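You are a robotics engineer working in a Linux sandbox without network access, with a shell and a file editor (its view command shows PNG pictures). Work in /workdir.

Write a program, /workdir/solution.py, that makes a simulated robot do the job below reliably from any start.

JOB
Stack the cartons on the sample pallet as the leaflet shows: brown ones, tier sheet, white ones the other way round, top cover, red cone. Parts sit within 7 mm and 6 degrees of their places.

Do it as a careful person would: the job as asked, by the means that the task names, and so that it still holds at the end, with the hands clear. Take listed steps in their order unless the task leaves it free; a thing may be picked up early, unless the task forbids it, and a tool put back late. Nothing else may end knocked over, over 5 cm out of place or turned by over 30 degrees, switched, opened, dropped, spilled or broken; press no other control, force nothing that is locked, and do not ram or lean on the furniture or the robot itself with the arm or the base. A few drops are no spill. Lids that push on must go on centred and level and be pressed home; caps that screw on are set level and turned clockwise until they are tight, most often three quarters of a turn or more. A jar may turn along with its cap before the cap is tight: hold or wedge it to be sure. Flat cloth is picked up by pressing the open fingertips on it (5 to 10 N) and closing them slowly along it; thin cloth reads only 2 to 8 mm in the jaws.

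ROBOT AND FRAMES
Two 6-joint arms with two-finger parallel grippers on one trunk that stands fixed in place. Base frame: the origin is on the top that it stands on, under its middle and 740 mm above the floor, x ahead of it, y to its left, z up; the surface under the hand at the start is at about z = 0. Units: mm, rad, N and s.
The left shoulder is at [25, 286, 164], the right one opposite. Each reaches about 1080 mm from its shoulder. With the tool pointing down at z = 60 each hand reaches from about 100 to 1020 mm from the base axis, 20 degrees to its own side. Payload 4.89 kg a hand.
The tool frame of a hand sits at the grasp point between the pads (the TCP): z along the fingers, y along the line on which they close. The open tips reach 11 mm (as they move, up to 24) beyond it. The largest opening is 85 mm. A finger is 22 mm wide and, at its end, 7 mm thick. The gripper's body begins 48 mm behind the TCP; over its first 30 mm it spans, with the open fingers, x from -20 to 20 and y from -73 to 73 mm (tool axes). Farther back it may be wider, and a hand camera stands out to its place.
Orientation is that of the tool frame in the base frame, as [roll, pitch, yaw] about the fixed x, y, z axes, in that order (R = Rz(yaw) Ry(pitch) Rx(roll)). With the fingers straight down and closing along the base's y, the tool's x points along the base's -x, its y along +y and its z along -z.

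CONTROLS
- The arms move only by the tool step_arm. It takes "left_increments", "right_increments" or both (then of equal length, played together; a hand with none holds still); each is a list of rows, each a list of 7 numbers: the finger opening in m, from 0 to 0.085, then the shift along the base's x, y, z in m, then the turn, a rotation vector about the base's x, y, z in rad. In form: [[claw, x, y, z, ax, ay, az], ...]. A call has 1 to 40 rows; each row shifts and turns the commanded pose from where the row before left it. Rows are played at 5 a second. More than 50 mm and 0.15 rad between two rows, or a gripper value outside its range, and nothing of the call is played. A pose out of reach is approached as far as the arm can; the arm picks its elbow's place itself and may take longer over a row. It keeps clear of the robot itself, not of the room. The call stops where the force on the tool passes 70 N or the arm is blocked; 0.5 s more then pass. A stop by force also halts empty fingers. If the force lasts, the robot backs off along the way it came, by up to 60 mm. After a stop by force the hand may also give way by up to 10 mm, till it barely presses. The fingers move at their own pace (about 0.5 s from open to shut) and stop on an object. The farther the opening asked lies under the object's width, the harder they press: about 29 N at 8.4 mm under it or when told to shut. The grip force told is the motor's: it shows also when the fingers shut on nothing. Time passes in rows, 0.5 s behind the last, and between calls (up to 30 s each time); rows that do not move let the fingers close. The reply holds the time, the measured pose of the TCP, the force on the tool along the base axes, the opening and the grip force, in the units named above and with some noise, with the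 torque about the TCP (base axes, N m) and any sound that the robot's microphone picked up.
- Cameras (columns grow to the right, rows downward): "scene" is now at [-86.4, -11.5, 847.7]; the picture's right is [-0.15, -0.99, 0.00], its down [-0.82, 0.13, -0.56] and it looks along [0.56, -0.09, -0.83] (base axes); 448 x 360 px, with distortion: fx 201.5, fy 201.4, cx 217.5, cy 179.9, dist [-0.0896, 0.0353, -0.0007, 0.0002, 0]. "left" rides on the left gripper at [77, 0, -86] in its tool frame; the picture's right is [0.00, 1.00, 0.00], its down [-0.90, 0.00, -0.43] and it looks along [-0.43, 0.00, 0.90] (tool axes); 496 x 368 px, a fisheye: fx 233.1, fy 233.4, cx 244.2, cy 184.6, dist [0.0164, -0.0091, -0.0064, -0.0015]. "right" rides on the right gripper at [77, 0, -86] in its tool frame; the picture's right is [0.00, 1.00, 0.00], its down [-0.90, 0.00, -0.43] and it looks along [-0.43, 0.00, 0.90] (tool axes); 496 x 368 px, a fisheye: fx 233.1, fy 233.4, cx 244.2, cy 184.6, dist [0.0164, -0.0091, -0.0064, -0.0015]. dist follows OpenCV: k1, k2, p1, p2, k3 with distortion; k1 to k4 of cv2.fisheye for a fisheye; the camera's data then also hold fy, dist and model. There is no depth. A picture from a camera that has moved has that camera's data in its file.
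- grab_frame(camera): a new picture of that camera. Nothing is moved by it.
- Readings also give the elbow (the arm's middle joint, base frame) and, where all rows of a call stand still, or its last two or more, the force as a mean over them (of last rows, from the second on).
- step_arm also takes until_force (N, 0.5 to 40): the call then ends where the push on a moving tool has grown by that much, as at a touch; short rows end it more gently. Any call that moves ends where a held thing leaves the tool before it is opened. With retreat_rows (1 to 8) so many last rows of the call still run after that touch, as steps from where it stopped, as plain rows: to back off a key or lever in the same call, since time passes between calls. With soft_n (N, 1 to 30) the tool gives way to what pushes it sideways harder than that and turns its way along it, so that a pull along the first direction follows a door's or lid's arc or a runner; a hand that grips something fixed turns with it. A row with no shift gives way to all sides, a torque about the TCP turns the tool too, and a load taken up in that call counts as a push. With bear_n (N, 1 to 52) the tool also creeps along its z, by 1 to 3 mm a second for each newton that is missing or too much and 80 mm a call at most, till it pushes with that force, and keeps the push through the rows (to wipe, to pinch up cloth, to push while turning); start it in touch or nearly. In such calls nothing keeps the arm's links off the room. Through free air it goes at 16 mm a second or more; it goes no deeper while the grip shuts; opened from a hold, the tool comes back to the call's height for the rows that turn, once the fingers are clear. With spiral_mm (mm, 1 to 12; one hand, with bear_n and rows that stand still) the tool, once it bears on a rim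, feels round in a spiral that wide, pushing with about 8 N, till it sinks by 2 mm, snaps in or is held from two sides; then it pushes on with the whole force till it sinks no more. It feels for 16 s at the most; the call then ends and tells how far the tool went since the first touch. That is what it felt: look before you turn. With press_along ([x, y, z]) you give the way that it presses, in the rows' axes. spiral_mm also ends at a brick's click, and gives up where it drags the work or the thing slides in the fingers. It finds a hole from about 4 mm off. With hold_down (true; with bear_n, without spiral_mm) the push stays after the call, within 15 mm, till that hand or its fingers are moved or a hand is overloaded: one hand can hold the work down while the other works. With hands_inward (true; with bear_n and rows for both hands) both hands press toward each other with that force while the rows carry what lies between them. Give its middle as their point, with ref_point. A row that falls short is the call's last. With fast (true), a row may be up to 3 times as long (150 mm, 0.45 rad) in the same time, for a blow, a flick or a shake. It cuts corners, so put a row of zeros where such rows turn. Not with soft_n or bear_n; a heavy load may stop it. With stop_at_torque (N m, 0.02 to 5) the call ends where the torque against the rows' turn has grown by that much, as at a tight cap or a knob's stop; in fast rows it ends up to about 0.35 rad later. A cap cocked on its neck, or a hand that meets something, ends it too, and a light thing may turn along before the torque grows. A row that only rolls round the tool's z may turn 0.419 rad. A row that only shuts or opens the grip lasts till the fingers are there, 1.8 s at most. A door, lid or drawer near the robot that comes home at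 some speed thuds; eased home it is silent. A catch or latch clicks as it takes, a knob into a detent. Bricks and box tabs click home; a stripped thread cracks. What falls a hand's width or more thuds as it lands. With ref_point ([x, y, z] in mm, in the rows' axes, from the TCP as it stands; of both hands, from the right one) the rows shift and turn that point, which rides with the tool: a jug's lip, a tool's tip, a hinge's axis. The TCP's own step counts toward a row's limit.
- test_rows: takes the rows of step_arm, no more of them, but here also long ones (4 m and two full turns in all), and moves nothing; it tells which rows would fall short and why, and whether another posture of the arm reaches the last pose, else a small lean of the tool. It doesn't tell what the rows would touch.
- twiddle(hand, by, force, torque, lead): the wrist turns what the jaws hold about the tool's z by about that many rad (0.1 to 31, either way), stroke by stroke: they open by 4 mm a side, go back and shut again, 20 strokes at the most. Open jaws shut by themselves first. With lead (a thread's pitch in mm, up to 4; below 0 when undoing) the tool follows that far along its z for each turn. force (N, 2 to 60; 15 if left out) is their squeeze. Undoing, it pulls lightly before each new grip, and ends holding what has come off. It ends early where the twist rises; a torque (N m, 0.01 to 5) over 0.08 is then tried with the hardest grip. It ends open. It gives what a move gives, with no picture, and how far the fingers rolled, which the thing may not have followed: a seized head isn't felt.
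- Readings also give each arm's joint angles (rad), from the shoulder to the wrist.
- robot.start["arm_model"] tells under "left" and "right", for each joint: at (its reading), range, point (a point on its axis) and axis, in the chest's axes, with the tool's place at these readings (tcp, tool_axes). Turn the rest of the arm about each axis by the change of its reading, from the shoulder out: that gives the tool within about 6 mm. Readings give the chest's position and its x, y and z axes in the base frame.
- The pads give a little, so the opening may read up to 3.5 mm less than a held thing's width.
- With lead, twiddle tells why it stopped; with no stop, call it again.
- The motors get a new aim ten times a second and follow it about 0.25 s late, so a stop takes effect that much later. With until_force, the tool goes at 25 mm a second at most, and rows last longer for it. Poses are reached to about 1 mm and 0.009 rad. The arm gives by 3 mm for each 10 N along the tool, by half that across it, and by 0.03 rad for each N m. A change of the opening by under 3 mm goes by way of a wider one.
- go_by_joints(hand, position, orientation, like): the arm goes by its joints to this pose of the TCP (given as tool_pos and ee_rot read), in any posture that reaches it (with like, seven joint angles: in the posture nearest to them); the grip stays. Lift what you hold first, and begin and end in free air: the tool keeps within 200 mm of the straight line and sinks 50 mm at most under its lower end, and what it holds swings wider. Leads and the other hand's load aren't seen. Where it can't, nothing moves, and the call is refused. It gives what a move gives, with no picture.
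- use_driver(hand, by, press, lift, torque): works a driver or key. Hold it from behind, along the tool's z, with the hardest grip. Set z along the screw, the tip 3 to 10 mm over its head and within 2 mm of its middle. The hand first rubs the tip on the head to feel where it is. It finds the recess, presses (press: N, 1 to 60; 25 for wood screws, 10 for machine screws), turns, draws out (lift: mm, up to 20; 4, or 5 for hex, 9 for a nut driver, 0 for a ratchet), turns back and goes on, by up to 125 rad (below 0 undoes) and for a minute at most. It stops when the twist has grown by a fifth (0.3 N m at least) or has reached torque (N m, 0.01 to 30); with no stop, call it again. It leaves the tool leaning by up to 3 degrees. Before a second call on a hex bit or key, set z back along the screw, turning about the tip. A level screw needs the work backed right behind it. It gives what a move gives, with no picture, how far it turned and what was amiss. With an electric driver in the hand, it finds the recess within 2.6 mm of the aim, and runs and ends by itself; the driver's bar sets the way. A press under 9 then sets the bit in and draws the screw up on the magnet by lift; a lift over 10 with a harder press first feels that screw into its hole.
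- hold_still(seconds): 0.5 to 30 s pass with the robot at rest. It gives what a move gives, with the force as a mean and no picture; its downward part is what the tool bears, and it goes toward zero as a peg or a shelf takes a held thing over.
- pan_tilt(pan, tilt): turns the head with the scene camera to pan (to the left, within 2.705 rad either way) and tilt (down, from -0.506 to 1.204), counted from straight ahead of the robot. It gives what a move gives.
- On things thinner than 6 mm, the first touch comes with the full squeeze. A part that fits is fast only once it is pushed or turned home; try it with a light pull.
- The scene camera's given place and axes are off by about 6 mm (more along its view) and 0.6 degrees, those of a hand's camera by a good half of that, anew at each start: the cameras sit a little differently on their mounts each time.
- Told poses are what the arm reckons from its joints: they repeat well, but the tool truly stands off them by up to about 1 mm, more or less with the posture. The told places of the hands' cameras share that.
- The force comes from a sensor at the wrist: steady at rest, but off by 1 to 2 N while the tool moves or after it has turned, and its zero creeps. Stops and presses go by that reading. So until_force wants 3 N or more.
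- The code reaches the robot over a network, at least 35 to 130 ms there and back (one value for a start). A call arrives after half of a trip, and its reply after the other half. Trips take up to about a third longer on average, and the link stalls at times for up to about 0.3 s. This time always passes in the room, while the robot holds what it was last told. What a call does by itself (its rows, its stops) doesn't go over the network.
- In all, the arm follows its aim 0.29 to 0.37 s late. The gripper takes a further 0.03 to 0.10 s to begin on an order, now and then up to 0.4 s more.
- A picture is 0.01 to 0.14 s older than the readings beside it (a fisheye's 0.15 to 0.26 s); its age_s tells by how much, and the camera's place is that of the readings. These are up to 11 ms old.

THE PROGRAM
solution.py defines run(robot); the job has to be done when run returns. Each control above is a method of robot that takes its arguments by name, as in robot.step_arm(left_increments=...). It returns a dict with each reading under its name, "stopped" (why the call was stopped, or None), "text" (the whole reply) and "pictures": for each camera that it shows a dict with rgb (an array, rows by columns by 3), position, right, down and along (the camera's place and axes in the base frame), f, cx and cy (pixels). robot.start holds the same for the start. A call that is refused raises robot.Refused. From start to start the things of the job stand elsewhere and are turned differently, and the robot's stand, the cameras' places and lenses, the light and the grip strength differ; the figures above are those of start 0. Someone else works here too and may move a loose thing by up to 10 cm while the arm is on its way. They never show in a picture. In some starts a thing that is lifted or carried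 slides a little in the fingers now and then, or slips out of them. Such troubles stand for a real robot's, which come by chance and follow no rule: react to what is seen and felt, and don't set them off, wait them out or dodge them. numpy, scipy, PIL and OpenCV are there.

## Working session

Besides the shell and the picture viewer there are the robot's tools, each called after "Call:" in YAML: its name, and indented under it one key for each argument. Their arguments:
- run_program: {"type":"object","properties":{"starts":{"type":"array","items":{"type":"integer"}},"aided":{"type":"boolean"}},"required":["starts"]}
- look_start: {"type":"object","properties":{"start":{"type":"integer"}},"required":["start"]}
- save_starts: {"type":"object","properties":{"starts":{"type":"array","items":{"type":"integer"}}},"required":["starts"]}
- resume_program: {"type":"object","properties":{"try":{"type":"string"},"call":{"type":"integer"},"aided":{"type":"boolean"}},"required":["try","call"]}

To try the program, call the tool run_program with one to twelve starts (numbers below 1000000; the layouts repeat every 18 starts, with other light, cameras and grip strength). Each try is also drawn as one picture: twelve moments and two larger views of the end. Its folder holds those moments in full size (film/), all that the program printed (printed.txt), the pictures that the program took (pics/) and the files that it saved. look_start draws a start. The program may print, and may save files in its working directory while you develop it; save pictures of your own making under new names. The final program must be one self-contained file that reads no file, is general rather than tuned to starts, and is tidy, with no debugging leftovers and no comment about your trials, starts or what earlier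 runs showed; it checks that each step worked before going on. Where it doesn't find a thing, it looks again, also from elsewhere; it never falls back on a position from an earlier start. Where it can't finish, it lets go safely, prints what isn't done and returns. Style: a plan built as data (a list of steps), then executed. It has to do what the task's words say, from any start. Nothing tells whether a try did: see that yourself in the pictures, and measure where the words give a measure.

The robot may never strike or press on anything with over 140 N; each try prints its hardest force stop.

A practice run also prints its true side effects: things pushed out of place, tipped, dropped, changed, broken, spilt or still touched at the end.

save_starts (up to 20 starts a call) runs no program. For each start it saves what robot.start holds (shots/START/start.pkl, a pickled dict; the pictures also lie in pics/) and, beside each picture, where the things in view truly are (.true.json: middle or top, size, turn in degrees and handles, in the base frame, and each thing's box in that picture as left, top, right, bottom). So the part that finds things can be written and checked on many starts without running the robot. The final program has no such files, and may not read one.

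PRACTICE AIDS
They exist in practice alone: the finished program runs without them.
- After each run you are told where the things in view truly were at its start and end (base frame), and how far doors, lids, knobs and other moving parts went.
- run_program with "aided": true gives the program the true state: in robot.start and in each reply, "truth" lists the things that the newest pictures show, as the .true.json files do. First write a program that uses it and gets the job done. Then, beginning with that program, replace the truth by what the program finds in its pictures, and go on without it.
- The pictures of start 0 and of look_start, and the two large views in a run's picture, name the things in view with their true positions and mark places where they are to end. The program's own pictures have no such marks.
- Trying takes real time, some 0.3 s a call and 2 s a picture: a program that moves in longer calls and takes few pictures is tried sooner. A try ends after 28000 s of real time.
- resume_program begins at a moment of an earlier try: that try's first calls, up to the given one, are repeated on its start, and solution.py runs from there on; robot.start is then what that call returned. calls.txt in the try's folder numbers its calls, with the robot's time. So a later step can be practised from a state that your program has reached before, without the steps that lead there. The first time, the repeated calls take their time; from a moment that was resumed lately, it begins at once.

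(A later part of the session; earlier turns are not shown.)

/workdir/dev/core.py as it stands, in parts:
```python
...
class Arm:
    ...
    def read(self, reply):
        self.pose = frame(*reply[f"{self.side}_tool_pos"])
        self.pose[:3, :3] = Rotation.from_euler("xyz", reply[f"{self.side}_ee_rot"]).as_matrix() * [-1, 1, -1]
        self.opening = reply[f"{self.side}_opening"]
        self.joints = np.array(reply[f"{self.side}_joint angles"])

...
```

```bash
cd /workdir && sed -n 780,1200p dev/core.py
```

```text
        seen = max((seen for view in views for seen in view.search(shape, height)),
                   key=lambda seen: seen.evidence, default=Sighting(shape, None))
        if seen.support < 0.5:
            raise Upset(f"the {shape.name} is not to be seen")
        close = [arm.look(frame(*seen.pose[:2, 3], z, arm.bearing(seen.pose) + turn) @ frame(ahead))
                 for turn, ahead, z in ((-1.6, 40, 170), (0, 0, 260), (1.6, 40, 170))]
        pose = seen.pose
        for _ in range(2):  # only a corrected camera tells one slat of the pallet from the next for certain
            guess = max((view.locate(shape, pose, 60) for view in close), key=lambda seen: seen.evidence).pose
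            apparent = {view: view.locate(shape, guess, 24) for view in close + views}
            usable = [view for view in apparent if view in close or apparent[view].support > 0.4]
            pose = fit(shape, [apparent[view].pose for view in usable], usable, np.r_[LEVEL, MOUNT])
            mount = inv(close[0].told) @ close[0].pose
            for view in views:
                view.pose = view.told @ mount
        if min(view.judge(shape, pose).support for view in close) < 0.8:
            raise Upset(f"the views of the {shape.name} disagree")
        arm.mount = mount
        return pose

    def survey(self):
        """Searches the working arm's part of the table for all that is still to be stacked."""
        arm = self.arm
        arm.rise(self.stack_height() + 60, claw=85)
        views = [arm.look(lookout) for lookout in arm.lookouts]
        if not arm.calibrated and arm is self.left:
            deck = self.calibrate(PALLET, 36, views)
            self.deck = deck @ frame(yaw=wrap(yaw_of(deck), PI) - yaw_of(deck))
            self.leaflet.find()
        elif not arm.calibrated:
            self.calibrate(SHEET, 22, views)
        arm.calibrated = True
        self.hide_leaflet(views)
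        found = [seen for shape in {step.shape for step in self.plan if not step.done} for view in views
                 for seen in view.search(shape, 22 if shape is SHEET else shape.size[2])]
        self.note([seen for seen in found if seen.support > (0.5 if seen.shape is CONE else 0.68)
                   and distance(seen.pose, self.deck) > 110 and seen.pose[0, 3] > 240])

    def scrutinise(self, shape, spot):
        """Looks round a spot from three sides for things of a shape, however they may lie."""
        arm = self.arm
        over = frame(np.clip(spot[0, 3], 450, 620), spot[1, 3], max(self.stack_height() + 140, 250))
        arm.rise(self.stack_height() + 80, claw=85)
        views = [arm.look(over @ frame(yaw=arm.bearing(over) + turn) @ frame(-20)) for turn in (-1.6, 0, 1.6)]
        self.hide_leaflet(views)
        found = [seen for form in (shape.in_full(), *shape.toppled) for seen in triangulate(form, over, views)]
        self.note([seen for seen in found if seen.support > 0.6])

    def sits_right(self, step, seen):
        place, tolerance = self.deck @ step.place, min(3.5 + step.attempts / 2, 6)
        turn = np.degrees(wrap(yaw_of(seen.pose) - yaw_of(place), step.shape.symmetry))
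        upright = seen.shape.name == step.shape.name and seen.shape.foot is None and tilt_of(seen.pose) < 0.05
        return seen.support > 0.5 and upright and distance(seen.pose, place) < tolerance and abs(turn) < tolerance - 1

    def inspect(self, shape):
        """Looks at what has been laid of a tier; a thing that is out of place counts as loose again."""
        laid = [step for step in self.plan if step.shape is shape and step.laid]
        arm, height = self.arm, self.stack_height()
        rim = np.abs(transform(laid[0].place, shape.corners())[:, :2]).max()
        arm.rise(height + 45)
        view = arm.look(frame(*self.deck[:2, 3], height + 100, yaw_of(arm.pose)) @ frame(rim - 48), claw=85)
        for step in laid:
            step.done = self.sits_right(step, view.locate(shape, self.deck @ step.place, 40))
        if not all(step.done for step in laid):
            self.scrutinise(shape, self.deck)
            for step in laid:
                step.done = step.done or any(self.sits_right(step, seen) for seen in self.loose)
        self.note([])

    def clearing(self, thing):
        """Finds a bare patch of the mat; returns the pose in which to set a thing down there, tipped if toppled."""
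        arm, shape = self.arm, thing.shape
        views = [arm.look(lookout, claw=85) for lookout in arm.lookouts]
        spots = frames(np.arange(420, 600, 20), arm.base[1] + around(300, 20))
        bareness = np.max([view.colour_match(BARE_MAT, spots) for view in views], 0)
        pose = spots[np.argmax(bareness - distance(spots, thing.pose) / 50000)]
        pose = pose @ frame(yaw=arm.bearing(pose))
        if shape.foot is None:
            return at_height(pose, shape.size[2])
        pose = pose @ frame(-30, pitch=TIPPING - shape.grip.lean) @ frame(yaw=-shape.foot)
        return at_height(pose, -transform(pose, shape.edges[:, POINT])[:, 2].min())

    # ---- sharing the work between the arms

    def engage(self, arm):
        """Makes room for an arm to work."""
        if arm is self.left:
            if self.arm is self.right:
                self.retire()
            if self.leaflet.away:
                self.leaflet.set_back()
        elif self.arm is self.left:
            self.left.rise(260)
            self.leaflet.hold_aside(self.loose)
            self.arm = arm
            arm.move(arm.way_out[0])

    def retire(self):
        self.arm.rise(max(self.stack_height() + 60, 200))
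        self.arm.move(*self.arm.way_out)
        self.arm = self.left

    def choose(self, shape):
        """The loose thing of a shape that lies uppermost or nearest to the pallet, with its arm made ready."""

        def access(seen):
            return seen.pose if self.left.reaches(seen.pose) or self.right.reaches(seen.pose) else levelled(seen.pose)

        def within_reach(arm):
            return [seen for seen in self.loose if seen.shape.name == shape.name and arm.reaches(access(seen))]

        def urgency(seen):
            return 10 * seen.pose[2, 3] + 400 * seen.support - distance(seen.pose, self.deck)

        for lost in (False, True):
            for arm in sorted((self.left, self.right), key=lambda arm: arm is not self.arm):
                if lost or not arm.calibrated:
                    self.engage(arm)
                    self.survey()
                spots = arm.lookouts @ frame(*RANDOM.uniform(-110, 110, 2))  # each search sees other hidden corners
                for spot in spots[np.argsort(distance(spots, self.deck))]:
                    if lost and arm.reaches(spot) and not within_reach(self.left) + within_reach(self.right):
                        self.scrutinise(shape, spot)
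                if within_reach(arm):
                    self.engage(arm)
                    return max(within_reach(arm), key=urgency)
        raise Upset(f"no {shape.name} is to be seen")

    # ---- handling a thing

    def collisions(self, points, margin):
        """How many of the points lie in the things that are known to stand about."""
        return sum(other.contains(points, margin).sum() for other in self.stacked() + self.loose)

    def crowding(self, thing, hold, margin=0):
        """How much is in the way of the hand that takes this hold of a thing."""
        hand, camera = thing.pose @ inv(hold), grid([-95, -60], [-20, 20], 70)
        points = np.concatenate([*hand_parts(thing.shape.grip.opening_for(hold)), camera])
        swept = transform(hand @ frames(z=[6, 20, 35, 50]), points)
        snagged = any(distance(hand, snag) < 30 and norm((hand - snag)[:3, :3]) < 0.4 for snag in self.snags)
        return self.collisions(swept, margin) + snagged + (self.arm.stretch(hand) > REACH + 40)

    def easiest(self, thing, holds, slants=(frame(),)):
        """The slant and the hold with which the hand keeps clear of other things and turns least."""

        def trouble(choice):
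            slant, hold = choice
            turn = wrap(yaw_of(thing.pose @ inv(hold)) - self.arm.bearing(thing.pose))
            strain = (turn / 2.4) ** 12 + abs(hold[0, 3]) / 40 + 3 * tilt_of(slant)
            return 3 * self.crowding(thing, slant @ hold, 2) + strain

        return min(product(slants, holds), key=trouble)

    def pick(self, thing, hold):
        """Closes in on a thing, looking again on the way, and lifts it. hold is its pose in the hand."""
        arm, shape, pose = self.arm, thing.shape, thing.pose
        opening = shape.grip.opening_for(hold)

        def hand(standoff):
            return pose @ inv(hold) @ frame(z=standoff)

        height = self.stack_height() + 60
        arm.rise(height)
        view = arm.look(at_height(hand(120), max(hand(120)[2, 3], height)), hand(120), claw=85)
        for look in range(4):
            seen = view.locate(shape, pose, 40)
            if seen.support < 0.55:
                raise Upset(f"the {shape.name} is not where it was")
            shift, pose = distance(seen.pose, pose), seen.pose
            if look and shift < 5:
                break
            view = arm.look(hand(45), claw=opening)
        arm.move(hand(35))
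        arm.feel(hand(0), 8)
        if distance(arm.pose, hand(0)) > 14:
            self.snags.extend(hand(0) @ frames(yaw=[0, PI]))
            raise Upset(f"the fingers met something at the {shape.name}")
        arm.move(claw=shape.grip.closing)
        if not arm.holds() or abs(arm.opening - shape.grip.width) > 4 + 2 * (opening - shape.grip.opening):
            arm.let_go(opening, 45)
            raise Upset(f"the fingers missed the {shape.name}")
        arm.rise(arm.pose[2, 3] + 85)

    def check_hold(self, shape, hold):
        """The pose in the hand of a thing that was last known to have this one and may have slid since."""
        arm = self.arm
        if not arm.holds():
            raise Upset(f"the {shape.name} has slipped out")
        if shape is CONE:
            return at_height(hold, (arm.opening - shape.grip.width) / CONE_TAPER - shape.grip.height)
        view = arm.look()
        seen = view.best(shape.in_full(), view.hand @ hold, view.hand @ SLIDES @ hold, 1.5, HELD)
        if seen.support < 0.45:
            raise Upset(f"the {shape.name} hangs askew in the hand")
        return inv(view.hand) @ seen.pose

    def carry(self, goal, below):
        """Takes a held thing, which reaches so far below the TCP, over the stack or past it."""
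        arm = self.arm
        height = max(self.stack_height(), 55) + HEADROOM + below
        start, end = arm.coordinates(arm.pose), arm.coordinates(goal)
        climbed = frame(*start + (end - start) * max(0, 1 - 230 / (norm((end - start)[:2]) + 1)))
        arm.move(at_height(climbed, height), at_height(goal, height), pace=30)

    def lay(self, step, place, hold):
        """Sets the held thing down at its place, allowing for how it slides in the fingers."""
        arm, shape = self.arm, step.shape
        goal = place @ inv(hold)
        hold = self.check_hold(shape, hold)
        self.carry(goal, -transform(hold, shape.corners())[:, 2].min())
        above = arm.pose[2, 3]
        for nudge in frame([0, -2, -2, 2, 2], [0, -2, 2, -2, 2]):
            hold = self.check_hold(shape, hold)
            goal = place @ nudge @ inv(hold)
            arm.move(at_height(goal, above))
            touched = arm.feel(frame(z=-10) @ goal, 5)
            if touched and arm.pose[2, 3] < goal[2, 3] + 7:
                arm.move(claw=shape.grip.opening)
                step.laid = True
                return
            arm.rise(above)
        raise Upset(f"the {shape.name} does not go down into its place")

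    def set_down(self):
        """Puts the held thing on the table."""
        arm = self.arm
        self.carry(self.way_back, self.way_back[2, 3] + 25)
        arm.feel(frame(z=-10) @ self.way_back, 5)
        arm.let_go(min(arm.opening + 14, 85), 60)

    def relocate(self, thing, slant, hold):
        """Takes a thing to a bare patch of the mat; a toppled one is tipped toward standing there."""
        upright = thing.shape.foot is None
        self.way_back = self.clearing(thing) @ inv(thing.shape.grip.hold() if upright else hold)
        self.pick(thing, slant @ hold)
        self.set_down()

    def drag(self, thing, holds):
        """Draws a thing along with the fingertips, to where there is room for one of the holds."""
        arm, shape = self.arm, thing.shape
        thing = Sighting(shape, levelled(thing.middle()) @ frame(z=shape.size[2] / 2))
        footprint = transform(at_height(thing.pose, 20), grid(around(0.5, 0.125), around(0.5, 0.125), 0) * shape.size)

        def trouble(shift):
            moved = Sighting(shape, frame(*shift) @ thing.pose)
            in_vain = any(distance(start, thing.pose) < 20 and way @ unit(shift) > 0.9 for start, way in self.tugs)
            barred = in_vain or not (arm.reaches(moved.pose) and 370 < moved.pose[0, 3] < 700)
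            crowding = min(self.crowding(moved, hold, 8) for hold in holds)
            bumps = self.collisions(footprint + np.linspace(shift / 6, shift, 6)[:, None], 0) / 6
            return 100 * barred + min(crowding, 20) + bumps + (norm(shift) + shift[0] / 2) / 50

        shifts = transform(frames(yaw=yaw_of(thing.pose) + COMPASS), grid([25, 40, 60, 90, 120, 150], 0, 0))
        shift = min(shifts.reshape(-1, 3), key=trouble)
        self.tugs.append((thing.pose, unit(shift)))
        _, hold = self.easiest(thing, inv(frames(yaw=COMPASS, pitch=-0.25)))
        touch = frame(*-unit(shift) * shape.grip.width / 4) @ thing.pose @ inv(hold)  # pressed there, it won't tip
        above = at_height(touch, max(self.stack_height(), touch[2, 3]) + 60)
        arm.move(at_height(above, arm.pose[2, 3]), above, claw=8)
        arm.feel(touch, 6)
        arm.play([frame(*shift) @ arm.pose], 5, bear_n=6)
        arm.rise(above[2, 3])

    def stack(self, step):
        """Fetches a thing and lays it in its place. One that is hemmed in or toppled is only put right."""
        thing = self.choose(step.shape)
        self.loose.remove(thing)
        arm, shape = self.arm, thing.shape
        place = arm.facing(self.deck @ step.place, step.shape.symmetry)
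        # Beside a neighbour, a finger finds room only in the hollow of the pinwheel, off the carton's middle.
        offsets = np.array([12 * step.neighbour.done, 24, 36] if step.neighbour and shape.foot != 0 else 0)
        holds = frames(-offsets * (inv(place) @ self.deck @ step.place)[0, 0]) @ shape.grip.hold()
        turns = frames(yaw=np.arange(0, 2 * PI, PI if shape.foot else shape.symmetry))
        holds = (holds[:, None] @ turns).reshape(-1, 4, 4)
        square, hold = self.easiest(thing, holds)
        slant, makeshift = self.easiest(thing, holds, SLANTS)
        on_pallet = np.abs((inv(self.deck) @ thing.pose)[:2, 3]).max() < 95
        leaning = tilt_of(thing.pose) > 0.06
        hemmed_in = (step.attempts > 1 or leaning) and self.crowding(thing, hold)
        if hemmed_in and not self.crowding(thing, slant @ makeshift):
            self.relocate(thing, slant, makeshift)
        elif hemmed_in and not on_pallet:
            self.drag(thing, holds)
        elif shape.foot is not None:
            self.relocate(thing, square, hold)
        else:
            squared = hold @ frame(yaw=-yaw_of(hold))
            spot = self.clearing(thing) if on_pallet or leaning else thing.pose
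            self.way_back = arm.facing(spot, shape.symmetry) @ inv(squared)
            self.pick(thing, hold)
            self.lay(step, place, squared)
            self.inspect(step.shape)
            return
        self.scrutinise(step.shape, arm.pose)

    def free_hand(self):
        """Sets down whatever the working hand still holds and lifts it clear."""
        self.engage(self.arm)
        if self.arm.holds():
            self.set_down()
        self.arm.rise(max(self.stack_height() + 60, 160))

    def recover(self, step):
        """Looks at how things stand around the hand and on the pallet after an upset."""
        self.free_hand()
        if self.arm.calibrated:
            spot = self.arm.pose
            if any(other.laid for other in self.plan if other.shape is step.shape):
                self.inspect(step.shape)
            self.scrutinise(step.shape, spot)

    def begin(self, lift):
        for arm in (self.left, self.right):
            arm.unfold(lift)
        self.right.rise(400)
        self.right.move(RIGHT_REST)

    def work(self):
        in_order = True
        while (step := next((step for step in self.plan if not step.done), None)) and step.attempts < MAX_ATTEMPTS:
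            step.attempts += 1
            in_order = attempt(self.stack if in_order else self.recover, step)

    def finish(self):
        self.free_hand()
        self.engage(self.left)
        self.retire()

    def execute(self):
        if any(attempt(self.begin, lift) for lift in (0, 80, 160)):
            self.work()
        if not any(attempt(self.finish) for _ in range(4)):
            attempt(self.leaflet.leave)


def attempt(action, *arguments):
    """Tells whether the action went as planned."""
    try:
        action(*arguments)
    except Upset as upset:
        print("Upset:", upset)
        return False
    return True


def run(robot):
    stacker = Stacker(robot, make_plan())
    stacker.execute()
    undone = [step.name for step in stacker.plan if not step.done] + ["setting the leaflet back"] * stacker.leaflet.away
    print("Not done: " + ", ".join(undone) if undone else "Done: the pallet is stacked.")
```

```bash
cd /workdir && cat dev/tail.py && cat dev/slip.py && cat dev/hem.py && cat dev/rep2.sh
```

```text
# ======== development only
import pickle as _pk, builtins as _b, traceback as _tb, functools as _ft, inspect as _in
np.set_printoptions(linewidth=200, precision=1, suppress=True)
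_S = dict(clock=0, pics=[], truth=None, calls=0)
_N = {'pourer carton':'brown carton','seal carton':'white carton','small tier sheet':'tier sheet','top cover':'top cover','warning cone':'red cone','sample pallet':'pallet','leaflet':'leaflet'}
def _log(*a):
    with open('log.txt', 'a') as f: _b.print('%6.1f c%d' % (_S['clock'], _S['calls']), *a, file=f)
def print(*a):
    _log('PRINT', *a)
    if 'ot done' in str(a[0]) or 'Done' in str(a[0]): _b.print(*a)
def _p(T):
    return np.r_[T[:3, 3], np.degrees(Rotation.from_matrix(T[:3, :3]).as_euler('ZXY'))]
def _err(s):
    c = [t for t in _S['truth'] or [] if _N.get(t['name']) == s.shape.name]
    if not c: return ''
    mid = (s.pose @ frame(z=-s.shape.size[2] / 2))[:3, 3]
    t = min(c, key=lambda t: norm(mid - t['centre']))
    yaw = np.radians(t['yaw'] - (0 if 'carton' in s.shape.name else 90))
    return 'ERR %s tilt %s' % (np.r_[mid - t['centre'], np.degrees(wrap(yaw_of(s.pose) - yaw, s.shape.symmetry))], t['tilt'])
def _s(s): return '%s %s sup %.2f ev %.0f %s' % (s.shape.name + ('' if s.shape.foot is None else '/foot%.1f' % s.shape.foot), _p(s.pose), s.support, s.evidence, _err(s))
def _wrap(cls, name, before=None, after=None):
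    if not hasattr(cls, name): return
    f = getattr(cls, name)
    @_ft.wraps(f)
    def g(self, *a, **k):
        if before: before(self, *a, **k)
        r = f(self, *a, **k)
        if after: after(self, r, *a, **k)
        return r
    setattr(cls, name, g)
def _who(): return '/'.join([f.function for f in _in.stack(0) if f.function not in ('g', '<lambda>', '_who', 'look', 'grab_frame', 'locate', '<listcomp>')][:1])
_wrap(View, 'best', after=lambda v, r, *a, **k: _log('   ', _who(), 'pic', len(_S['pics']) - 1, _s(r), *(['inhand', _p(inv(v.hand) @ r.pose)] if len(a) > 4 and a[4] is HELD else [])))
_wrap(Arm, 'feel', after=lambda s, r, pose, *a, **k: _log('    feel', r, 'short by', (s.pose - pose)[:3, 3], 'op', s.opening, 'grip', _S['r'][s.side + '_gripper_force'], 'F', _S['r'][s.side + '_contact_force'], _S['r'][s.side + '_torque']))
_wrap(Stacker, 'stack', before=lambda s, step: _log('STEP', step.name))
_wrap(Stacker, 'choose', after=lambda s, r, *a: _log('  chose', s.arm.side, _s(r)))
_wrap(Stacker, 'calibrate', after=lambda s, r, sh, *a: _log('  calib', _s(Sighting(sh, r)), 'mount', _p(s.arm.mount)))
_wrap(Stacker, 'survey', after=lambda s, r, *a, **k: [_log('  loose', _s(x)) for x in s.loose])
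_wrap(Stacker, 'scrutinise', after=lambda s, r, sh, *a, **k: [_log('  scrut', _s(x)) for x in s.loose if x.shape.name == sh.name and x.evidence < -1e9])
_wrap(Stacker, 'easiest', after=lambda s, r, th, *a: _log('  hold', _p(r[0] @ r[1]), 'OBST' * bool(s.crowding(th, r[0] @ r[1], 2)), s.crowding(th, r[0] @ r[1]), s.crowding(th, r[0] @ r[1], 2)))
_wrap(Stacker, 'drag', after=lambda s, r, *a: _log('PRINT drag', (s.tugs[-1][1][:2] * 100).round(), 'to', s.arm.pose[:2, 3]))
_wrap(Stacker, 'relocate', before=lambda s, th, sl, h: tilt_of(sl) > .1 and _log('PRINT slant', _p(sl @ h)))
_wrap(Stacker, 'set_down', before=lambda s: _log('  set_down op', s.arm.opening))
_wrap(LeafletKeeper, 'grasp', after=lambda s, r: _log('  leaflet lifted F', _S['r']['left_contact_force'], _S['r']['left_torque']))
_wrap(Stacker, 'clearing', after=lambda s, r, *a, **k: _log('  clearing', _p(r)))
_wrap(Arm, 'move', after=lambda s, r, *a, **k: a and distance(s.pose, a[-1]) > 5 and _log('  SHORT', _p(s.pose), _p(a[-1])))
_wrap(Stacker, 'inspect', after=lambda s, r, *a, **k: _log('  done', ''.join('x' if p.done else '?' if p.laid else '.' for p in s.plan)))
def _keep(s, v, *a, **k): _S['pics'][-1].update(hand=v.hand, opening=s.opening, mount=s.mount)
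_wrap(Arm, 'look', after=_keep)
class _Proxy:
    def __init__(s, r): s.r = r
    def __getattr__(s, n): return getattr(s.r, n)
    def step_arm(s, **k):
        r = s.r.step_arm(**k); _S['clock'] = r['clock']; _S['calls'] += 1; _S['r'] = r
        if r['stopped'] and 'until_force' not in k or 'sound' in r['text'] or 'thud' in r['text']:
            h = 'left' if 'left_increments' in k else 'right'
            _log('  STOP', r['stopped'], r[h + '_tool_pos'], [l[:150] for l in r['text'].split('\n') if 'sound' in l or 'thud' in l])
        return r
    def grab_frame(s, camera):
        r = s.r.grab_frame(camera=camera); _S['truth'] = r.get('truth'); _S['calls'] += 1
        _S['pics'].append(dict(r['pictures'][camera], truth=r.get('truth') or [], cam=camera, tag=_who(), clock=_S['clock'])); return r
_run = run
def run(robot):
    try: _run(_Proxy(robot))
    except Exception: _log(_tb.format_exc()); raise
    finally: _pk.dump(_S['pics'], open('pics.pkl', 'wb'))

# deliberate drops near the stack, for practising the recovery
_D = dict(arm=None, rng=None, n=0)
def _before_lay(s, step, place, hold):
    if _D['rng'] is None: _D['rng'] = np.random.default_rng(int(abs(s.left.mount[0, 3]) * 1e6))
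    if step.attempts == 1 and _D['rng'].random() < _P.get(step.shape.name, 0): _D['arm'] = s.deck
_wrap(Stacker, 'lay', before=_before_lay)
_carry = Stacker.carry
def _carry2(s, goal, below):
    if _D['arm'] is not None: _D['go'] = _D['rng'].uniform(*_R); _D['arm'] = None
    _carry(s, goal, below)
Stacker.carry = _carry2
_step = _Proxy.step_arm
def _step2(s, **k):
    if not _D.get('go'): return _step(s, **k)
    key = [a for a in k if 'incr' in a][0]; rows = np.array(k[key]); left = np.cumsum(norm(rows[::-1, 1:3], axis=1))[::-1] * 1000
    i = max(0, int((left > _D['go']).sum()) - 1); _D['go'] = 0; claw = rows[0, 0]
    rows = rows[:i + 2]; rows[i:, 0] += 0.022
    r = _step(s, **{key: rows.tolist()}); _log('DROP at', r[key.split('_')[0] + '_tool_pos'])
    r = _step(s, **{key: [[claw, 0, 0, 0, 0, 0, 0]] * 2})
    return dict(r, stopped='dropped on purpose')
_Proxy.step_arm = _step2

# sets a thing down tight beside a neighbour, for practising the recovery
_H = dict(rng=None)
_lay = Stacker.lay
def _lay2(s, step, place, hold):
    if _H['rng'] is None: _H['rng'] = np.random.default_rng(int(abs(s.left.mount[0, 3]) * 1e6))
    rng = _H['rng']
    if step.attempts == 1 and step.name in _HEM:
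        near = [o for o in s.loose if 'carton' in o.shape.name and s.arm.reaches(o.pose)]
        for _ in range(300 * bool(near)):
            o = near[rng.integers(len(near))]; gap = rng.uniform(1, 12); side = rng.choice([-1, 1])
            half = step.shape.size[1] / 2
            T = at_height(o.pose, step.shape.size[2]) @ frame(rng.uniform(-20, 20), side * (25 + half + gap)); far = T @ frame(0, side * 25)
            pts = np.concatenate([transform(p, step.shape.edges[:, POINT]) for p in (T, far, far @ frame(0, side * 22))]) * [1, 1, 0] + [0, 0, 20]
            if s.collisions(pts, 0) or T[0, 3] > 690 or not -700 < T[1, 3] < 430 or not s.arm.reaches(far): continue
            arm = s.arm; h = arm.facing(far, step.shape.symmetry if step.shape is not CONE else PI) @ inv(hold)
            s.carry(h, 70); arm.feel(frame(z=-10) @ h, 5); arm.let_go(66, 60)
            p = frame(*(far @ frame(0, side * (half + 19)))[:2, 3], 100, yaw_of(h)); arm.move(p, claw=0); arm.move(at_height(p, 45), pace=15)
            arm.feel(frame(*(T - far)[:2, 3] * 30 / 25) @ arm.pose, 8); arm.move(at_height(p, 45), at_height(p, 120))
            _log('DROP hemmed', _p(T), gap)
            raise Upset('on purpose')
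    _lay(s, step, place, hold)
Stacker.lay = _lay2
#!/bin/bash
for f in /workdir/runs/$1*/log.txt; do echo "== $f"; grep -e DROP -e PRINT -e Error -e SHORT -e "done .*?" -e "chose.*-inf" -e "scrut.*tilt [1-9]" $f | grep -v -e "on purpose" | sed -e 's/ev -inf //' -e 's/: the held.*one//' -e 's/  */ /g' -e 's/\.[0-9]\([] ]\)/\1/g' -e 's/\.\([] ]\)/\1/g' -e 's/ carton//' -e 's/PRINT //' | cut -c1-130; done
```

```bash
cd /workdir && (cat dev/core.py dev/tail.py dev/slip.py; echo "_P={'brown carton':.3,'white carton':.6,'tier sheet':.6,'top cover':.6,'red cone':.6}; _R=(30,170)") > solution.py && python3 -c "import ast;ast.parse(open('solution.py').read())"
```

```text
(no output)
```

Call:
run_program:
  starts: [145,146,147,148,149,150]
  aided: true

```text
start 145: the program ran to its end; ended at 1756 s after 671 calls; force stops 0; side effects: none; picture: runs/047_start145/film.png
truly, at the start (base frame, mm): pourer carton middle [667.0, -325.0, 28.0], turned 0.0 degrees; pourer carton middle [663.0, 9.0, 28.0], turned -175.0 degrees; pourer carton middle [636.0, -405.0, 28.0], turned -176.0 degrees; pourer carton middle [665.0, 96.0, 28.0], turned -173.0 degrees; seal carton middle [651.0, 184.0, 28.0], turned 177.0 degrees; seal carton middle [673.0, -137.0, 28.0], turned 95.0 degrees; seal carton middle [630.0, 358.0, 28.0], turned 124.0 degrees; seal carton middle [592.0, -565.0, 28.0], turned 170.0 degrees; small tier sheet middle [465.0, -385.0, 20.0], turned 90.0 degrees; top cover middle [385.0, 85.0, 12.0], turned 87.0 degrees; warning cone middle [475.0, 241.0, 35.0], turned -122.0 degrees; sample pallet middle [520.0, -150.0, 18.0], turned 90.0 degrees
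truly, at the end (base frame, mm): pourer carton middle [464.0, -123.0, 64.0], turned 90.0 degrees; pourer carton middle [494.0, -206.0, 64.0], turned -180.0 degrees; seal carton middle [492.0, -94.0, 123.0], turned 0.0 degrees; seal carton middle [464.0, -176.0, 123.0], turned -90.0 degrees; seal carton middle [547.0, -206.0, 123.0], turned 180.0 degrees; small tier sheet middle [513.0, -150.0, 93.0], turned 85.0 degrees; top cover middle [520.0, -150.0, 142.0], turned 90.0 degrees; warning cone middle [520.0, -150.0, 188.0], turned -90.0 degrees; leaflet middle [227.0, -238.0, 133.0], turned 88.0 degrees
Done: the pallet is stacked.

start 146: the program ran to its end; ended at 1081 s after 403 calls; force stops 0; side effects: none; picture: runs/047_start146/film.png
truly, at the start (base frame, mm): pourer carton middle [659.0, -305.0, 28.0], turned -5.0 degrees; pourer carton middle [682.0, -15.0, 28.0], turned 79.0 degrees; pourer carton middle [647.0, -414.0, 28.0], turned 105.0 degrees; pourer carton middle [640.0, 91.0, 28.0], turned -174.0 degrees; seal carton middle [633.0, 190.0, 28.0], turned -177.0 degrees; seal carton middle [508.0, -577.0, 28.0], turned 137.0 degrees; seal carton middle [444.0, 342.0, 28.0], turned 25.0 degrees; seal carton middle [626.0, -610.0, 28.0], turned 80.0 degrees; small tier sheet middle [465.0, -385.0, 20.0], turned 90.0 degrees; top cover middle [465.0, 85.0, 12.0], turned 90.0 degrees; warning cone middle [452.0, 230.0, 35.0], turned 13.0 degrees; sample pallet middle [520.0, -150.0, 18.0], turned 90.0 degrees; leaflet middle [222.0, -122.0, 133.0], turned 102.0 degrees
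truly, at the end (base frame, mm): pourer carton middle [576.0, -177.0, 64.0], turned 90.0 degrees; pourer carton middle [547.0, -93.0, 64.0], turned 0.0 degrees; pourer carton middle [494.0, -205.0, 64.0], turned -180.0 degrees; pourer carton middle [463.0, -123.0, 64.0], turned 90.0 degrees; seal carton middle [633.0, 190.0, 28.0], turned -177.0 degrees; seal carton middle [461.0, -281.0, 36.0], turned -162.0 degrees; seal carton middle [437.0, 341.0, 28.0], turned 23.0 degrees; seal carton middle [626.0, -610.0, 28.0], turned 80.0 degrees; small tier sheet middle [520.0, -149.0, 93.0], turned 90.0 degrees; top cover middle [465.0, 85.0, 12.0], turned 90.0 degrees; warning cone middle [452.0, 230.0, 35.0], turned 13.0 degrees
Not done: white carton 1, white carton 2, white carton 3, white carton 4, top cover, red cone

start 147: the program ran to its end; ended at 1897 s after 670 calls; force stops 0; side effects: seal carton was dropped, not set down; pourer carton was dropped, not set down; seal carton was dropped, not set down; picture: runs/047_start147/film.png
truly, at the start (base frame, mm): pourer carton middle [685.0, -240.0, 28.0], turned -48.0 degrees; pourer carton middle [643.0, 29.0, 28.0], turned -13.0 degrees; pourer carton middle [637.0, -376.0, 28.0], turned 150.0 degrees; pourer carton middle [606.0, 127.0, 28.0], turned 8.0 degrees; seal carton middle [631.0, 344.0, 28.0], turned 175.0 degrees; seal carton middle [664.0, -500.0, 28.0], turned -168.0 degrees; seal carton middle [652.0, 241.0, 28.0], turned -175.0 degrees; seal carton middle [602.0, -647.0, 28.0], turned 28.0 degrees; small tier sheet middle [465.0, -385.0, 20.0], turned 90.0 degrees; top cover middle [357.0, 115.0, 12.0], turned 180.0 degrees; warning cone middle [423.0, 290.0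, 35.0], turned -151.0 degrees; sample pallet middle [520.0, -150.0, 18.0], turned 90.0 degrees; leaflet middle [243.0, -233.0, 133.0], turned 89.0 degrees
truly, at the end (base frame, mm): pourer carton middle [463.0, -123.0, 64.0], turned -90.0 degrees; pourer carton middle [494.0, -207.0, 64.0], turned -180.0 degrees; seal carton middle [577.0, -123.0, 123.0], turned 90.0 degrees; seal carton middle [464.0, -177.0, 123.0], turned -90.0 degrees; seal carton middle [647.0, 345.0, 28.0], turned 138.0 degrees; seal carton middle [547.0, -207.0, 123.0], turned 0.0 degrees; small tier sheet middle [521.0, -150.0, 93.0], turned 90.0 degrees; top cover middle [357.0, 115.0, 12.0], turned 180.0 degrees; warning cone middle [423.0, 290.0, 35.0], turned -151.0 degrees; leaflet middle [253.0, -235.0, 133.0], turned 89.0 degrees
Not done: white carton 4, top cover, red cone

start 148: the program ran to its end; ended at 1107 s after 525 calls; force stops 0; side effects: none; picture: runs/047_start148/film.png
truly, at the start (base frame, mm): pourer carton middle [687.0, -219.0, 28.0], turned 74.0 degrees; pourer carton middle [681.0, -49.0, 28.0], turned 116.0 degrees; pourer carton middle [666.0, -409.0, 28.0], turned -148.0 degrees; pourer carton middle [612.0, 105.0, 28.0], turned -126.0 degrees; seal carton middle [625.0, 300.0, 28.0], turned 160.0 degrees; seal carton middle [498.0, -620.0, 28.0], turned -2.0 degrees; seal carton middle [352.0, 295.0, 28.0], turned -84.0 degrees; seal carton middle [626.0, -545.0, 28.0], turned 63.0 degrees; small tier sheet middle [465.0, -385.0, 20.0], turned 90.0 degrees; top cover middle [426.0, 92.0, 12.0], turned 11.0 degrees; warning cone middle [484.0, 304.0, 35.0], turned 102.0 degrees; sample pallet middle [520.0, -150.0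, 18.0], turned 90.0 degrees; leaflet middle [191.0, -36.0, 133.0], turned 95.0 degrees
truly, at the end (base frame, mm): pourer carton middle [464.0, -126.0, 64.0], turned 90.0 degrees; pourer carton middle [494.0, -206.0, 64.0], turned -180.0 degrees; seal carton middle [548.0, -209.0, 123.0], turned 0.0 degrees; seal carton middle [494.0, -94.0, 122.0], turned 0.0 degrees; seal carton middle [464.0, -180.0, 123.0], turned 91.0 degrees; small tier sheet middle [520.0, -152.0, 93.0], turned 91.0 degrees; top cover middle [520.0, -150.0, 142.0], turned 90.0 degrees; warning cone middle [519.0, -151.0, 188.0], turned 90.0 degrees
Done: the pallet is stacked.

start 149: the program ran to its end; ended at 873 s after 416 calls; force stops 0; side effects: none; picture: runs/047_start149/film.png
truly, at the start (base frame, mm): pourer carton middle [675.0, -309.0, 28.0], turned -178.0 degrees; pourer carton middle [632.0, 17.0, 28.0], turned 24.0 degrees; pourer carton middle [669.0, -397.0, 28.0], turned -180.0 degrees; pourer carton middle [691.0, -166.0, 28.0], turned 78.0 degrees; seal carton middle [628.0, 130.0, 28.0], turned -176.0 degrees; seal carton middle [671.0, -486.0, 28.0], turned 168.0 degrees; seal carton middle [631.0, 257.0, 28.0], turned -151.0 degrees; seal carton middle [573.0, -595.0, 28.0], turned 1.0 degrees; small tier sheet middle [465.0, -385.0, 20.0], turned 90.0 degrees; top cover middle [438.0, 76.0, 12.0], turned 93.0 degrees; warning cone middle [501.0, 219.0, 35.0], turned 158.0 degrees; sample pallet middle [520.0, -150.0, 18.0], turned 90.0 degrees; leaflet middle [211.0, -92.0, 133.0], turned 87.0 degrees
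truly, at the end (base frame, mm): pourer carton middle [464.0, -123.0, 64.0], turned -90.0 degrees; pourer carton middle [493.0, -206.0, 64.0], turned -180.0 degrees; seal carton middle [463.0, -177.0, 123.0], turned -89.0 degrees; seal carton middle [493.0, -94.0, 123.0], turned -180.0 degrees; seal carton middle [546.0, -207.0, 123.0], turned 0.0 degrees; small tier sheet middle [519.0, -148.0, 93.0], turned 90.0 degrees; top cover middle [520.0, -150.0, 142.0], turned 90.0 degrees; warning cone middle [520.0, -150.0, 188.0], turned -180.0 degrees
Done: the pallet is stacked.

start 150: the program ran to its end; ended at 1347 s after 546 calls; force stops 0; side effects: seal carton was dropped, not set down; seal carton was dropped, not set down; seal carton was dropped, not set down; picture: runs/047_start150/film.png
truly, at the start (base frame, mm): pourer carton middle [696.0, -129.0, 28.0], turned 0.0 degrees; pourer carton middle [663.0, 23.0, 28.0], turned 179.0 degrees; pourer carton middle [668.0, -325.0, 28.0], turned -164.0 degrees; pourer carton middle [678.0, 100.0, 28.0], turned -6.0 degrees; seal carton middle [656.0, 199.0, 28.0], turned 17.0 degrees; seal carton middle [517.0, -582.0, 28.0], turned 16.0 degrees; seal carton middle [652.0, 343.0, 28.0], turned -74.0 degrees; seal carton middle [654.0, -547.0, 28.0], turned 162.0 degrees; small tier sheet middle [465.0, -385.0, 20.0], turned 90.0 degrees; top cover middle [436.0, 130.0, 12.0], turned 133.0 degrees; warning cone middle [534.0, 342.0, 35.0], turned 149.0 degrees; sample pallet middle [520.0, -150.0, 18.0], turned 90.0 degrees; leaflet middle [247.0, -252.0, 133.0], turned 86.0 degrees
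truly, at the end (base frame, mm): pourer carton middle [464.0, -123.0, 64.0], turned 90.0 degrees; pourer carton middle [494.0, -206.0, 64.0], turned -176.0 degrees; seal carton middle [494.0, -94.0, 123.0], turned -180.0 degrees; seal carton middle [546.0, -208.0, 123.0], turned 0.0 degrees; seal carton middle [463.0, -179.0, 123.0], turned -90.0 degrees; small tier sheet middle [519.0, -151.0, 93.0], turned 90.0 degrees; top cover middle [521.0, -150.0, 142.0], turned 90.0 degrees; warning cone middle [520.0, -150.0, 188.0], turned -180.0 degrees; leaflet middle [247.0, -253.0, 133.0], turned 86.0 degrees
Done: the pallet is stacked.
```

```bash
cd /workdir && dev/rep2.sh 047 | grep -v scrut | awk '/start145/,/start148/'
```

```text
== /workdir/runs/047_start145/log.txt
 259 c129 DROP at [494.6, -260.7, 139]
 274 c138 chose right tier sheet [ 483 -317 25 -1 10 0] sup 0.94 ERR [ 0 -0 0 -0] tilt 10
 329 c174 DROP at [568.8, -156.0, 180]
 345 c183 chose right white/foot-1 [ 651 -145 56 -80 -0 7] sup 0.74 ERR [ 0 0 -0 -180 ] tilt 90
 345 c183 slant [ 0 7 7 180 22 0 ]
 428 c208 chose right white [ 389 -532 55 -134 0 0] sup 0.84 ERR [ 0 0 -0 -0] tilt 0
 485 c228 chose right white [ 592 -565 54 -9 0 -0] sup 0.83 ERR [ 0 -0 -0 0] tilt 0
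 504 c240 DROP at [554.8, -262.9, 234]
 521 c252 chose right white [ 578 -285 55 179 0 -0] sup 0.89 ERR [-0 0 -0 0] tilt 0
 521 c252 slant [ 0 7 7 180 22 0 ]
 598 c276 chose right white [ 577 -562 55 -29 0 0] sup 0.90 ERR [ 0 -0 -0 -0] tilt 0
 704 c319 DROP at [578.1, -122.4, 234]
 720 c331 chose left white/foot1 [558 89 54 93 -0 -0] sup 0.75 ERR [ 0 0 -0 179] tilt 180
 809 c357 chose left white [630 358 54 124 -0 -1] sup 0.82 ERR [ 0 1 -0 0] tilt 0
 873 c377 chose left white/foot-1 [437 392 50 -71 -1 0] sup 0.75 ERR [ -0 0 0 -179] tilt 90
 934 c403 chose left white/foot1 [561 394 54 99 1 0] sup 0.80 ERR [ -0 -0 -1 179] tilt 180
1021 c429 chose left white/foot-1 [399 393 49 -67 -4 -0] sup 0.76 ERR [ -1 0 -0 179] tilt 90
1111 c455 chose left white/foot1 [538 394 54 -80 -3 0 ] sup 0.74 ERR [-1 -0 -0 -0] tilt 180
1198 c481 chose left white/foot-1 [399 392 50 -76 -4 -0] sup 0.72 ERR [-1 -0 0 -0] tilt 90
1285 c507 chose left white/foot1 [539 394 55 104 1 0] sup 0.78 ERR [-0 0 -0 -0] tilt 180
1376 c533 chose left white/foot1 [397 392 51 109 -0 -0] sup 0.77 ERR [ -1 0 -1 -180 ] tilt 90
1467 c559 chose left white/foot1 [538 394 54 -79 -2 0] sup 0.76 ERR [ -0 -0 -1 -179] tilt 180
1554 c585 chose left white/foot-1 [395 392 49 -71 -5 -0] sup 0.77 ERR [ -1 -0 -0 -179] tilt 90
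1614 c601 Upset: stopped in row 26 (left hand)
1633 c612 chose left white [496 244 55 -1 -0 0] sup 0.81 ERR [0 0 0 0] tilt 0
1755 c671 Done: the pallet is stacked.
== /workdir/runs/047_start146/log.txt
 87 c31 DROP at [462.6, -123.5, 139]
 177 c77 Upset: the brown does not go down into its place
 204 c89 chose left brown/foot-1 [473 -89 87 90 0 -0] sup 0.77 ERR [-0 0 1 -0] tilt 90
 283 c115 chose left brown [639 89 55 4 -0 0] sup 0.82 ERR [-0 -0 0 -0] tilt 0
 341 c135 chose left brown [555 375 55 99 1 0] sup 0.75 ERR [-1 -0 -0 0] tilt 0
 454 c189 DROP at [645.5, -283.4, 174]
 472 c201 chose right brown [ 649 -289 54 6 -0 0] sup 0.88 ERR [-0 -0 -0 -0 ] tilt 0
 535 c221 chose right brown [ 646 -414 54 105 0 -0] sup 0.90 ERR [-0 -0 -0 -0 ] tilt 0
 588 c253 DROP at [493.6, -261.6, 140]
 603 c262 chose right tier sheet [ 479 -325 21 -179 0 -0] sup 0.94 ERR [-0 -0 -0 0] tilt 0
 660 c294 DROP at [473.1, -268.4, 180]
 677 c303 chose right white [ 457 -270 60 18 -24 0] sup 0.82 ERR [-0 -0 -0 0] tilt 26
 720 c309 Upset: the right hand does not get to its goal
 733 c317 chose right white [ 456 -270 60 -161 24 -0] sup 0.85 ERR [-0 -0 -0 0] tilt 26
 776 c323 SHORT [ 413 -249 168 -155 23 -0] [ 408 -237 161 -161 24 -0]
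 779 c325 Upset: the right hand does not get to its goal
 792 c333 chose right white [ 457 -270 60 18 -25 0] sup 0.84 ERR [-0 -0 -0 0] tilt 26
 835 c339 Upset: the right hand does not get to its goal
 848 c347 chose right white [ 456 -270 60 -161 25 -0] sup 0.83 ERR [-0 -0 -0 0] tilt 26
 892 c353 Upset: the right hand does not get to its goal
 905 c361 chose right white [ 456 -270 60 18 -24 0] sup 0.84 ERR [-0 -0 -0 0] tilt 26
 948 c367 Upset: the right hand does not get to its goal
 962 c375 chose right white [ 456 -270 60 18 -25 0] sup 0.85 ERR [-0 -0 -0 0] tilt 26
1005 c381 Upset: the right hand does not get to its goal
1081 c403 Not done: white 1, white carton 2, white carton 3, white carton 4, top cover, red cone
== /workdir/runs/047_start147/log.txt
 68 c22 Upset: the brown is not where it was
 83 c30 chose left brown [690 -37 55 169 -0 -0] sup 0.79 ERR [ 0 -0 -0 0 ] tilt 0
 143 c50 chose left brown [606 127 55 7 -0 -0 ] sup 0.85 ERR [ 0 -0 -0 -0] tilt 0
 162 c62 DROP at [576.5, 16.2, 175]
 181 c74 chose left brown [589 59 55 7 -2 0] sup 0.88 ERR [ 0 -0 -0 -0] tilt 0
 351 c143 Upset: stopped in row 6 (right hand)
 369 c154 chose right brown [ 648 -384 55 -36 0 -0] sup 0.76 ERR [ 0 0 -0 0 ] tilt 0
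 512 c226 DROP at [550.2, -234.9, 234]
 530 c238 chose right white/foot-1 [ 569 -340 61 169 0 -12] sup 0.79 ERR [ -0 -0 0 -179] tilt 90
 612 c262 chose right white [ 543 -567 55 -121 -1 -0] sup 0.83 ERR [-0 0 -0 -0] tilt 0
 726 c305 DROP at [577.2, -123.9, 234]
 743 c317 chose left white/foot1 [553 84 55 107 0 0] sup 0.78 ERR [ -0 -0 -0 -179] tilt 180
 834 c343 chose left white [631 343 54 174 0 -0] sup 0.88 ERR [ 0 -0 -0 -0] tilt 0
 898 c363 chose left white/foot-1 [434 411 49 -68 -2 0] sup 0.82 ERR [ -0 -0 -1 -179] tilt 90
 962 c389 chose left white/foot1 [559 240 54 85 1 0] sup 0.82 ERR [ -0 0 -1 179] tilt 180
1054 c415 chose left white/foot-1 [531 410 49 -81 -3 -0] sup 0.70 ERR [ -0 0 -0 179] tilt 90
1144 c441 chose left white/foot1 [559 241 54 -95 -1 0] sup 0.79 ERR [-0 0 -0 -0] tilt 180
1201 c457 Upset: stopped in row 11 (left hand)
1222 c468 chose left white/foot1 [532 237 54 -80 -1 -0] sup 0.86 ERR [-0 -0 -1 -0] tilt 180
1306 c494 chose left white/foot-1 [536 413 49 -72 -1 -0] sup 0.81 ERR [-0 0 -0 0] tilt 90
1398 c520 chose left white/foot1 [556 242 54 -96 -1 -1] sup 0.77 ERR [ -0 -0 -0 -179] tilt 180
1487 c546 chose left white/foot-1 [535 414 49 -78 -3 -0] sup 0.76 ERR [ -0 -0 -0 179] tilt 90
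1577 c572 chose left white/foot-1 [490 242 49 92 0 1] sup 0.78 ERR [ 0 -0 -0 179] tilt 90
1661 c598 chose left white/foot1 [540 414 54 104 1 -0] sup 0.80 ERR [ -0 -0 -1 179] tilt 180
1718 c614 Upset: stopped in row 7 (left hand)
1740 c625 chose left white/foot1 [530 412 54 107 0 0] sup 0.85 ERR [ 1 -0 -1 179] tilt 180
1833 c651 chose left white/foot-1 [554 241 49 -94 -2 -0 ] sup 0.75 ERR [ -0 -0 -0 179] tilt 90
1891 c667 Upset: stopped in row 17 (left hand)
1896 c670 Not done: white 4, top cover, red cone
== /workdir/runs/047_start148/log.txt
```

```bash
cd /workdir && awk '$2 ~ /^c(29[4-9]|3[0-4][0-9])$/' runs/047_start146/log.txt | sed -e 's/  */ /g' | cut -c1-200 | head -50; echo; awk '$2 ~ /^c(3[7-9][0-9]|40[0-3])$/' runs/047_start145/log.txt | sed -e 's/  */ /g' | cut -c1-200 | head -30; cat dev/show.py | head -40
```

```text
 660.8 c294 STOP None [473.1, -268.4, 180.3] ['heard: thud']
 660.8 c294 DROP at [473.1, -268.4, 180.3]
 662.1 c295 PRINT Upset: dropped on purpose
 677.0 c303 scrut white carton [ 457. -270.6 60.7 18.4 -24.7 0.8] sup 0.82 ev -inf ERR [-0.8 -0.6 -0.2 0.4] tilt 26
 677.0 c303 STEP white carton 1
 677.0 c303 chose right white carton [ 457. -270.6 60.7 18.4 -24.7 0.8] sup 0.82 ev -inf ERR [-0.8 -0.6 -0.2 0.4] tilt 26
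 677.0 c303 hold [-36. 0. 9. 180. 0. 0.] 0 0
 677.0 c303 hold [ 7.8 7.2 6. 0. -22.9 22.9] OBST 0 1
 713.2 c307 clearing [ 460. -580. 55. -39.9 0. 0. ]
 720.1 c309 PRINT Upset: the right hand does not get to its goal
 733.5 c317 scrut white carton [ 456.8 -270.6 60.5 -161.8 24.9 -0.4] sup 0.85 ev -inf ERR [-0.7 -0.7 -0.4 0.2] tilt 26
 733.5 c317 STEP white carton 1
 733.5 c317 chose right white carton [ 456.8 -270.6 60.5 -161.8 24.9 -0.4] sup 0.85 ev -inf ERR [-0.7 -0.7 -0.4 0.2] tilt 26
 733.5 c317 hold [-36. 0. 9. -0. 0. 0.] 0 0
 733.5 c317 hold [ 7.8 7.2 6. 180. 22.9 -22.9] OBST 0 1
 769.9 c321 clearing [ 460. -560. 55. -37.7 0. 0. ]
 776.8 c323 SHORT [ 413.3 -249.5 168.4 -155.2 23.9 -0.1] [ 408.7 -237.1 161.4 -161.8 24.9 -0.4]
 776.8 c324 pick pic 91 white carton [ 456.8 -270.7 60.5 -162.1 24.9 -0.3] sup 0.85 ev 43 ERR [-0.8 -0.8 -0.4 -0.1] tilt 26
 779.0 c325 PRINT Upset: the right hand does not get to its goal
 792.3 c333 scrut white carton [ 457. -270.7 60.2 18.2 -25. 0.6] sup 0.84 ev -inf ERR [-0.6 -0.8 -0.7 0.2] tilt 26
 792.3 c333 STEP white carton 1
 792.3 c333 chose right white carton [ 457. -270.7 60.2 18.2 -25. 0.6] sup 0.84 ev -inf ERR [-0.6 -0.8 -0.7 0.2] tilt 26
 792.3 c333 hold [-36. 0. 9. 180. 0. 0.] 0 0
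 792.3 c333 hold [ 7.8 7.2 6. 0. -22.9 22.9] OBST 0 1
 828.6 c337 clearing [ 460. -560. 55. -37.7 0. 0. ]
 835.6 c339 PRINT Upset: the right hand does not get to its goal
 848.9 c347 scrut white carton [ 456.8 -270.5 60.7 -161.8 25. -0.6] sup 0.83 ev -inf ERR [-0.8 -0.6 -0.2 0.2] tilt 26
 848.9 c347 STEP white carton 1
 848.9 c347 chose right white carton [ 456.8 -270.5 60.7 -161.8 25. -0.6] sup 0.83 ev -inf ERR [-0.8 -0.6 -0.2 0.2] tilt 26
 848.9 c347 hold [-36. 0. 9. -0. 0. 0.] 0 0
 848.9 c347 hold [ 7.8 7.2 6. 180. 22.9 -22.9] OBST 0 1

 862.3 c371 check_hold pic 102 white carton [ 578.2 -121. 244. -90.1 -0.5 -1.5] sup 0.81 ev 47 ERR [ 1. 1.3 -0.5 -0.1] tilt 2 inhand [-0.3 0.3 8.9 -0.1 -0.5 -1.2]
 868.7 c373 feel True short by [ 0.1 -0.2 9.7] op 49.2 grip 12.7 F [0.2, -0.3, 0.8] [0.05, -0.03, 0.01]
 873.2 c377 inspect pic 103 white carton [ 465. -176.2 150. 90.3 0. 0. ] sup 0.94 ev 52 ERR [ 1. -0.2 -0.5 0.3] tilt 0
 873.2 c377 inspect pic 103 white carton [ 548.5 -205.6 150. -180. 0. 0. ] sup 0.97 ev 55 ERR [ 1.5 0.4 -0.5 0. ] tilt 0
 873.2 c377 inspect pic 103 white carton [ 577.9 -122.6 150. -89.6 0. 0. ] sup 0.96 ev 54 ERR [ 0.9 0.4 -0.5 0.4] tilt 0
 873.2 c377 done xxxxxxxx...
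 873.2 c377 STEP white carton 4
 873.2 c377 chose left white carton/foot-1.6 [437.1 392.7 50.3 -71.6 -1.9 0.2] sup 0.75 ev -inf ERR [ -0.7 0.5 0.3 -179.6] tilt 90
 873.2 c377 hold [-12. 0. 9. -0. 0. 0.] 0 0
 873.2 c377 hold [-12. 0. 9. -0. 0. 0.] 0 0
 882.6 c383 clearing [550.7 393.5 50.1 102.7 57.3 0. ]
 888.5 c386 pick pic 107 white carton/foot-1.6 [437. 393.1 50.3 -71.9 -1.9 0.1] sup 0.70 ev 35 ERR [ -0.8 0.9 0.3 -179.9] tilt 90
 890.5 c388 pick pic 108 white carton/foot-1.6 [437.1 393. 50.3 -71.8 -1.9 0.1] sup 0.69 ev 35 ERR [ -0.7 0.8 0.3 -179.8] tilt 90
 894.6 c390 feel False short by [ 0.4 -0.2 -0.8] op 66.3 grip 0.1 F [-0.1, -0.4, -0.2] [0.04, 0.0, -0.01]
 897.7 c392 set_down op 54.3
 915.2 c394 feel True short by [ 0.2 -0.1 9.7] op 54.0 grip 11.8 F [0.1, 0.1, 0.9] [0.02, -0.02, 0.01]
 934.4 c403 scrut white carton/foot1.6 [561.8 394.8 54.3 99.5 1.3 0.3] sup 0.80 ev -inf ERR [ -0.7 -0.4 -1.2 179.5] tilt 180
 934.4 c403 STEP white carton 4
 934.4 c403 chose left white carton/foot1.6 [561.8 394.8 54.3 99.5 1.3 0.3] sup 0.80 ev -inf ERR [ -0.7 -0.4 -1.2 179.5] tilt 180
 934.4 c403 hold [-12. 0. 9. -0. 0. 0.] 0 0
 934.4 c403 hold [-12. 0. 9. -0. 0. 0.] 0 0
import pickle,cv2,numpy as np,sys
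P=pickle.load(open(sys.argv[1],'rb')); sc=float(sys.argv[2]); nc=int(sys.argv[3])
idx=[int(a) for a in sys.argv[4:]] or range(len(P))
ims=[]
for i in idx:
    im=cv2.resize(P[i]['rgb'][:,:,::-1],(int(496*sc),int(368*sc)),interpolation=cv2.INTER_CUBIC); cv2.putText(im,f"{i} {P[i].get('tag','')}",(3,16),0,0.55,(0,255,255),1); ims.append(im)
while len(ims)%nc: ims.append(ims[0]*0)
cv2.imwrite('dev/t.png',np.vstack([np.hstack(ims[i:i+nc]) for i in range(0,len(ims),nc)]))
```

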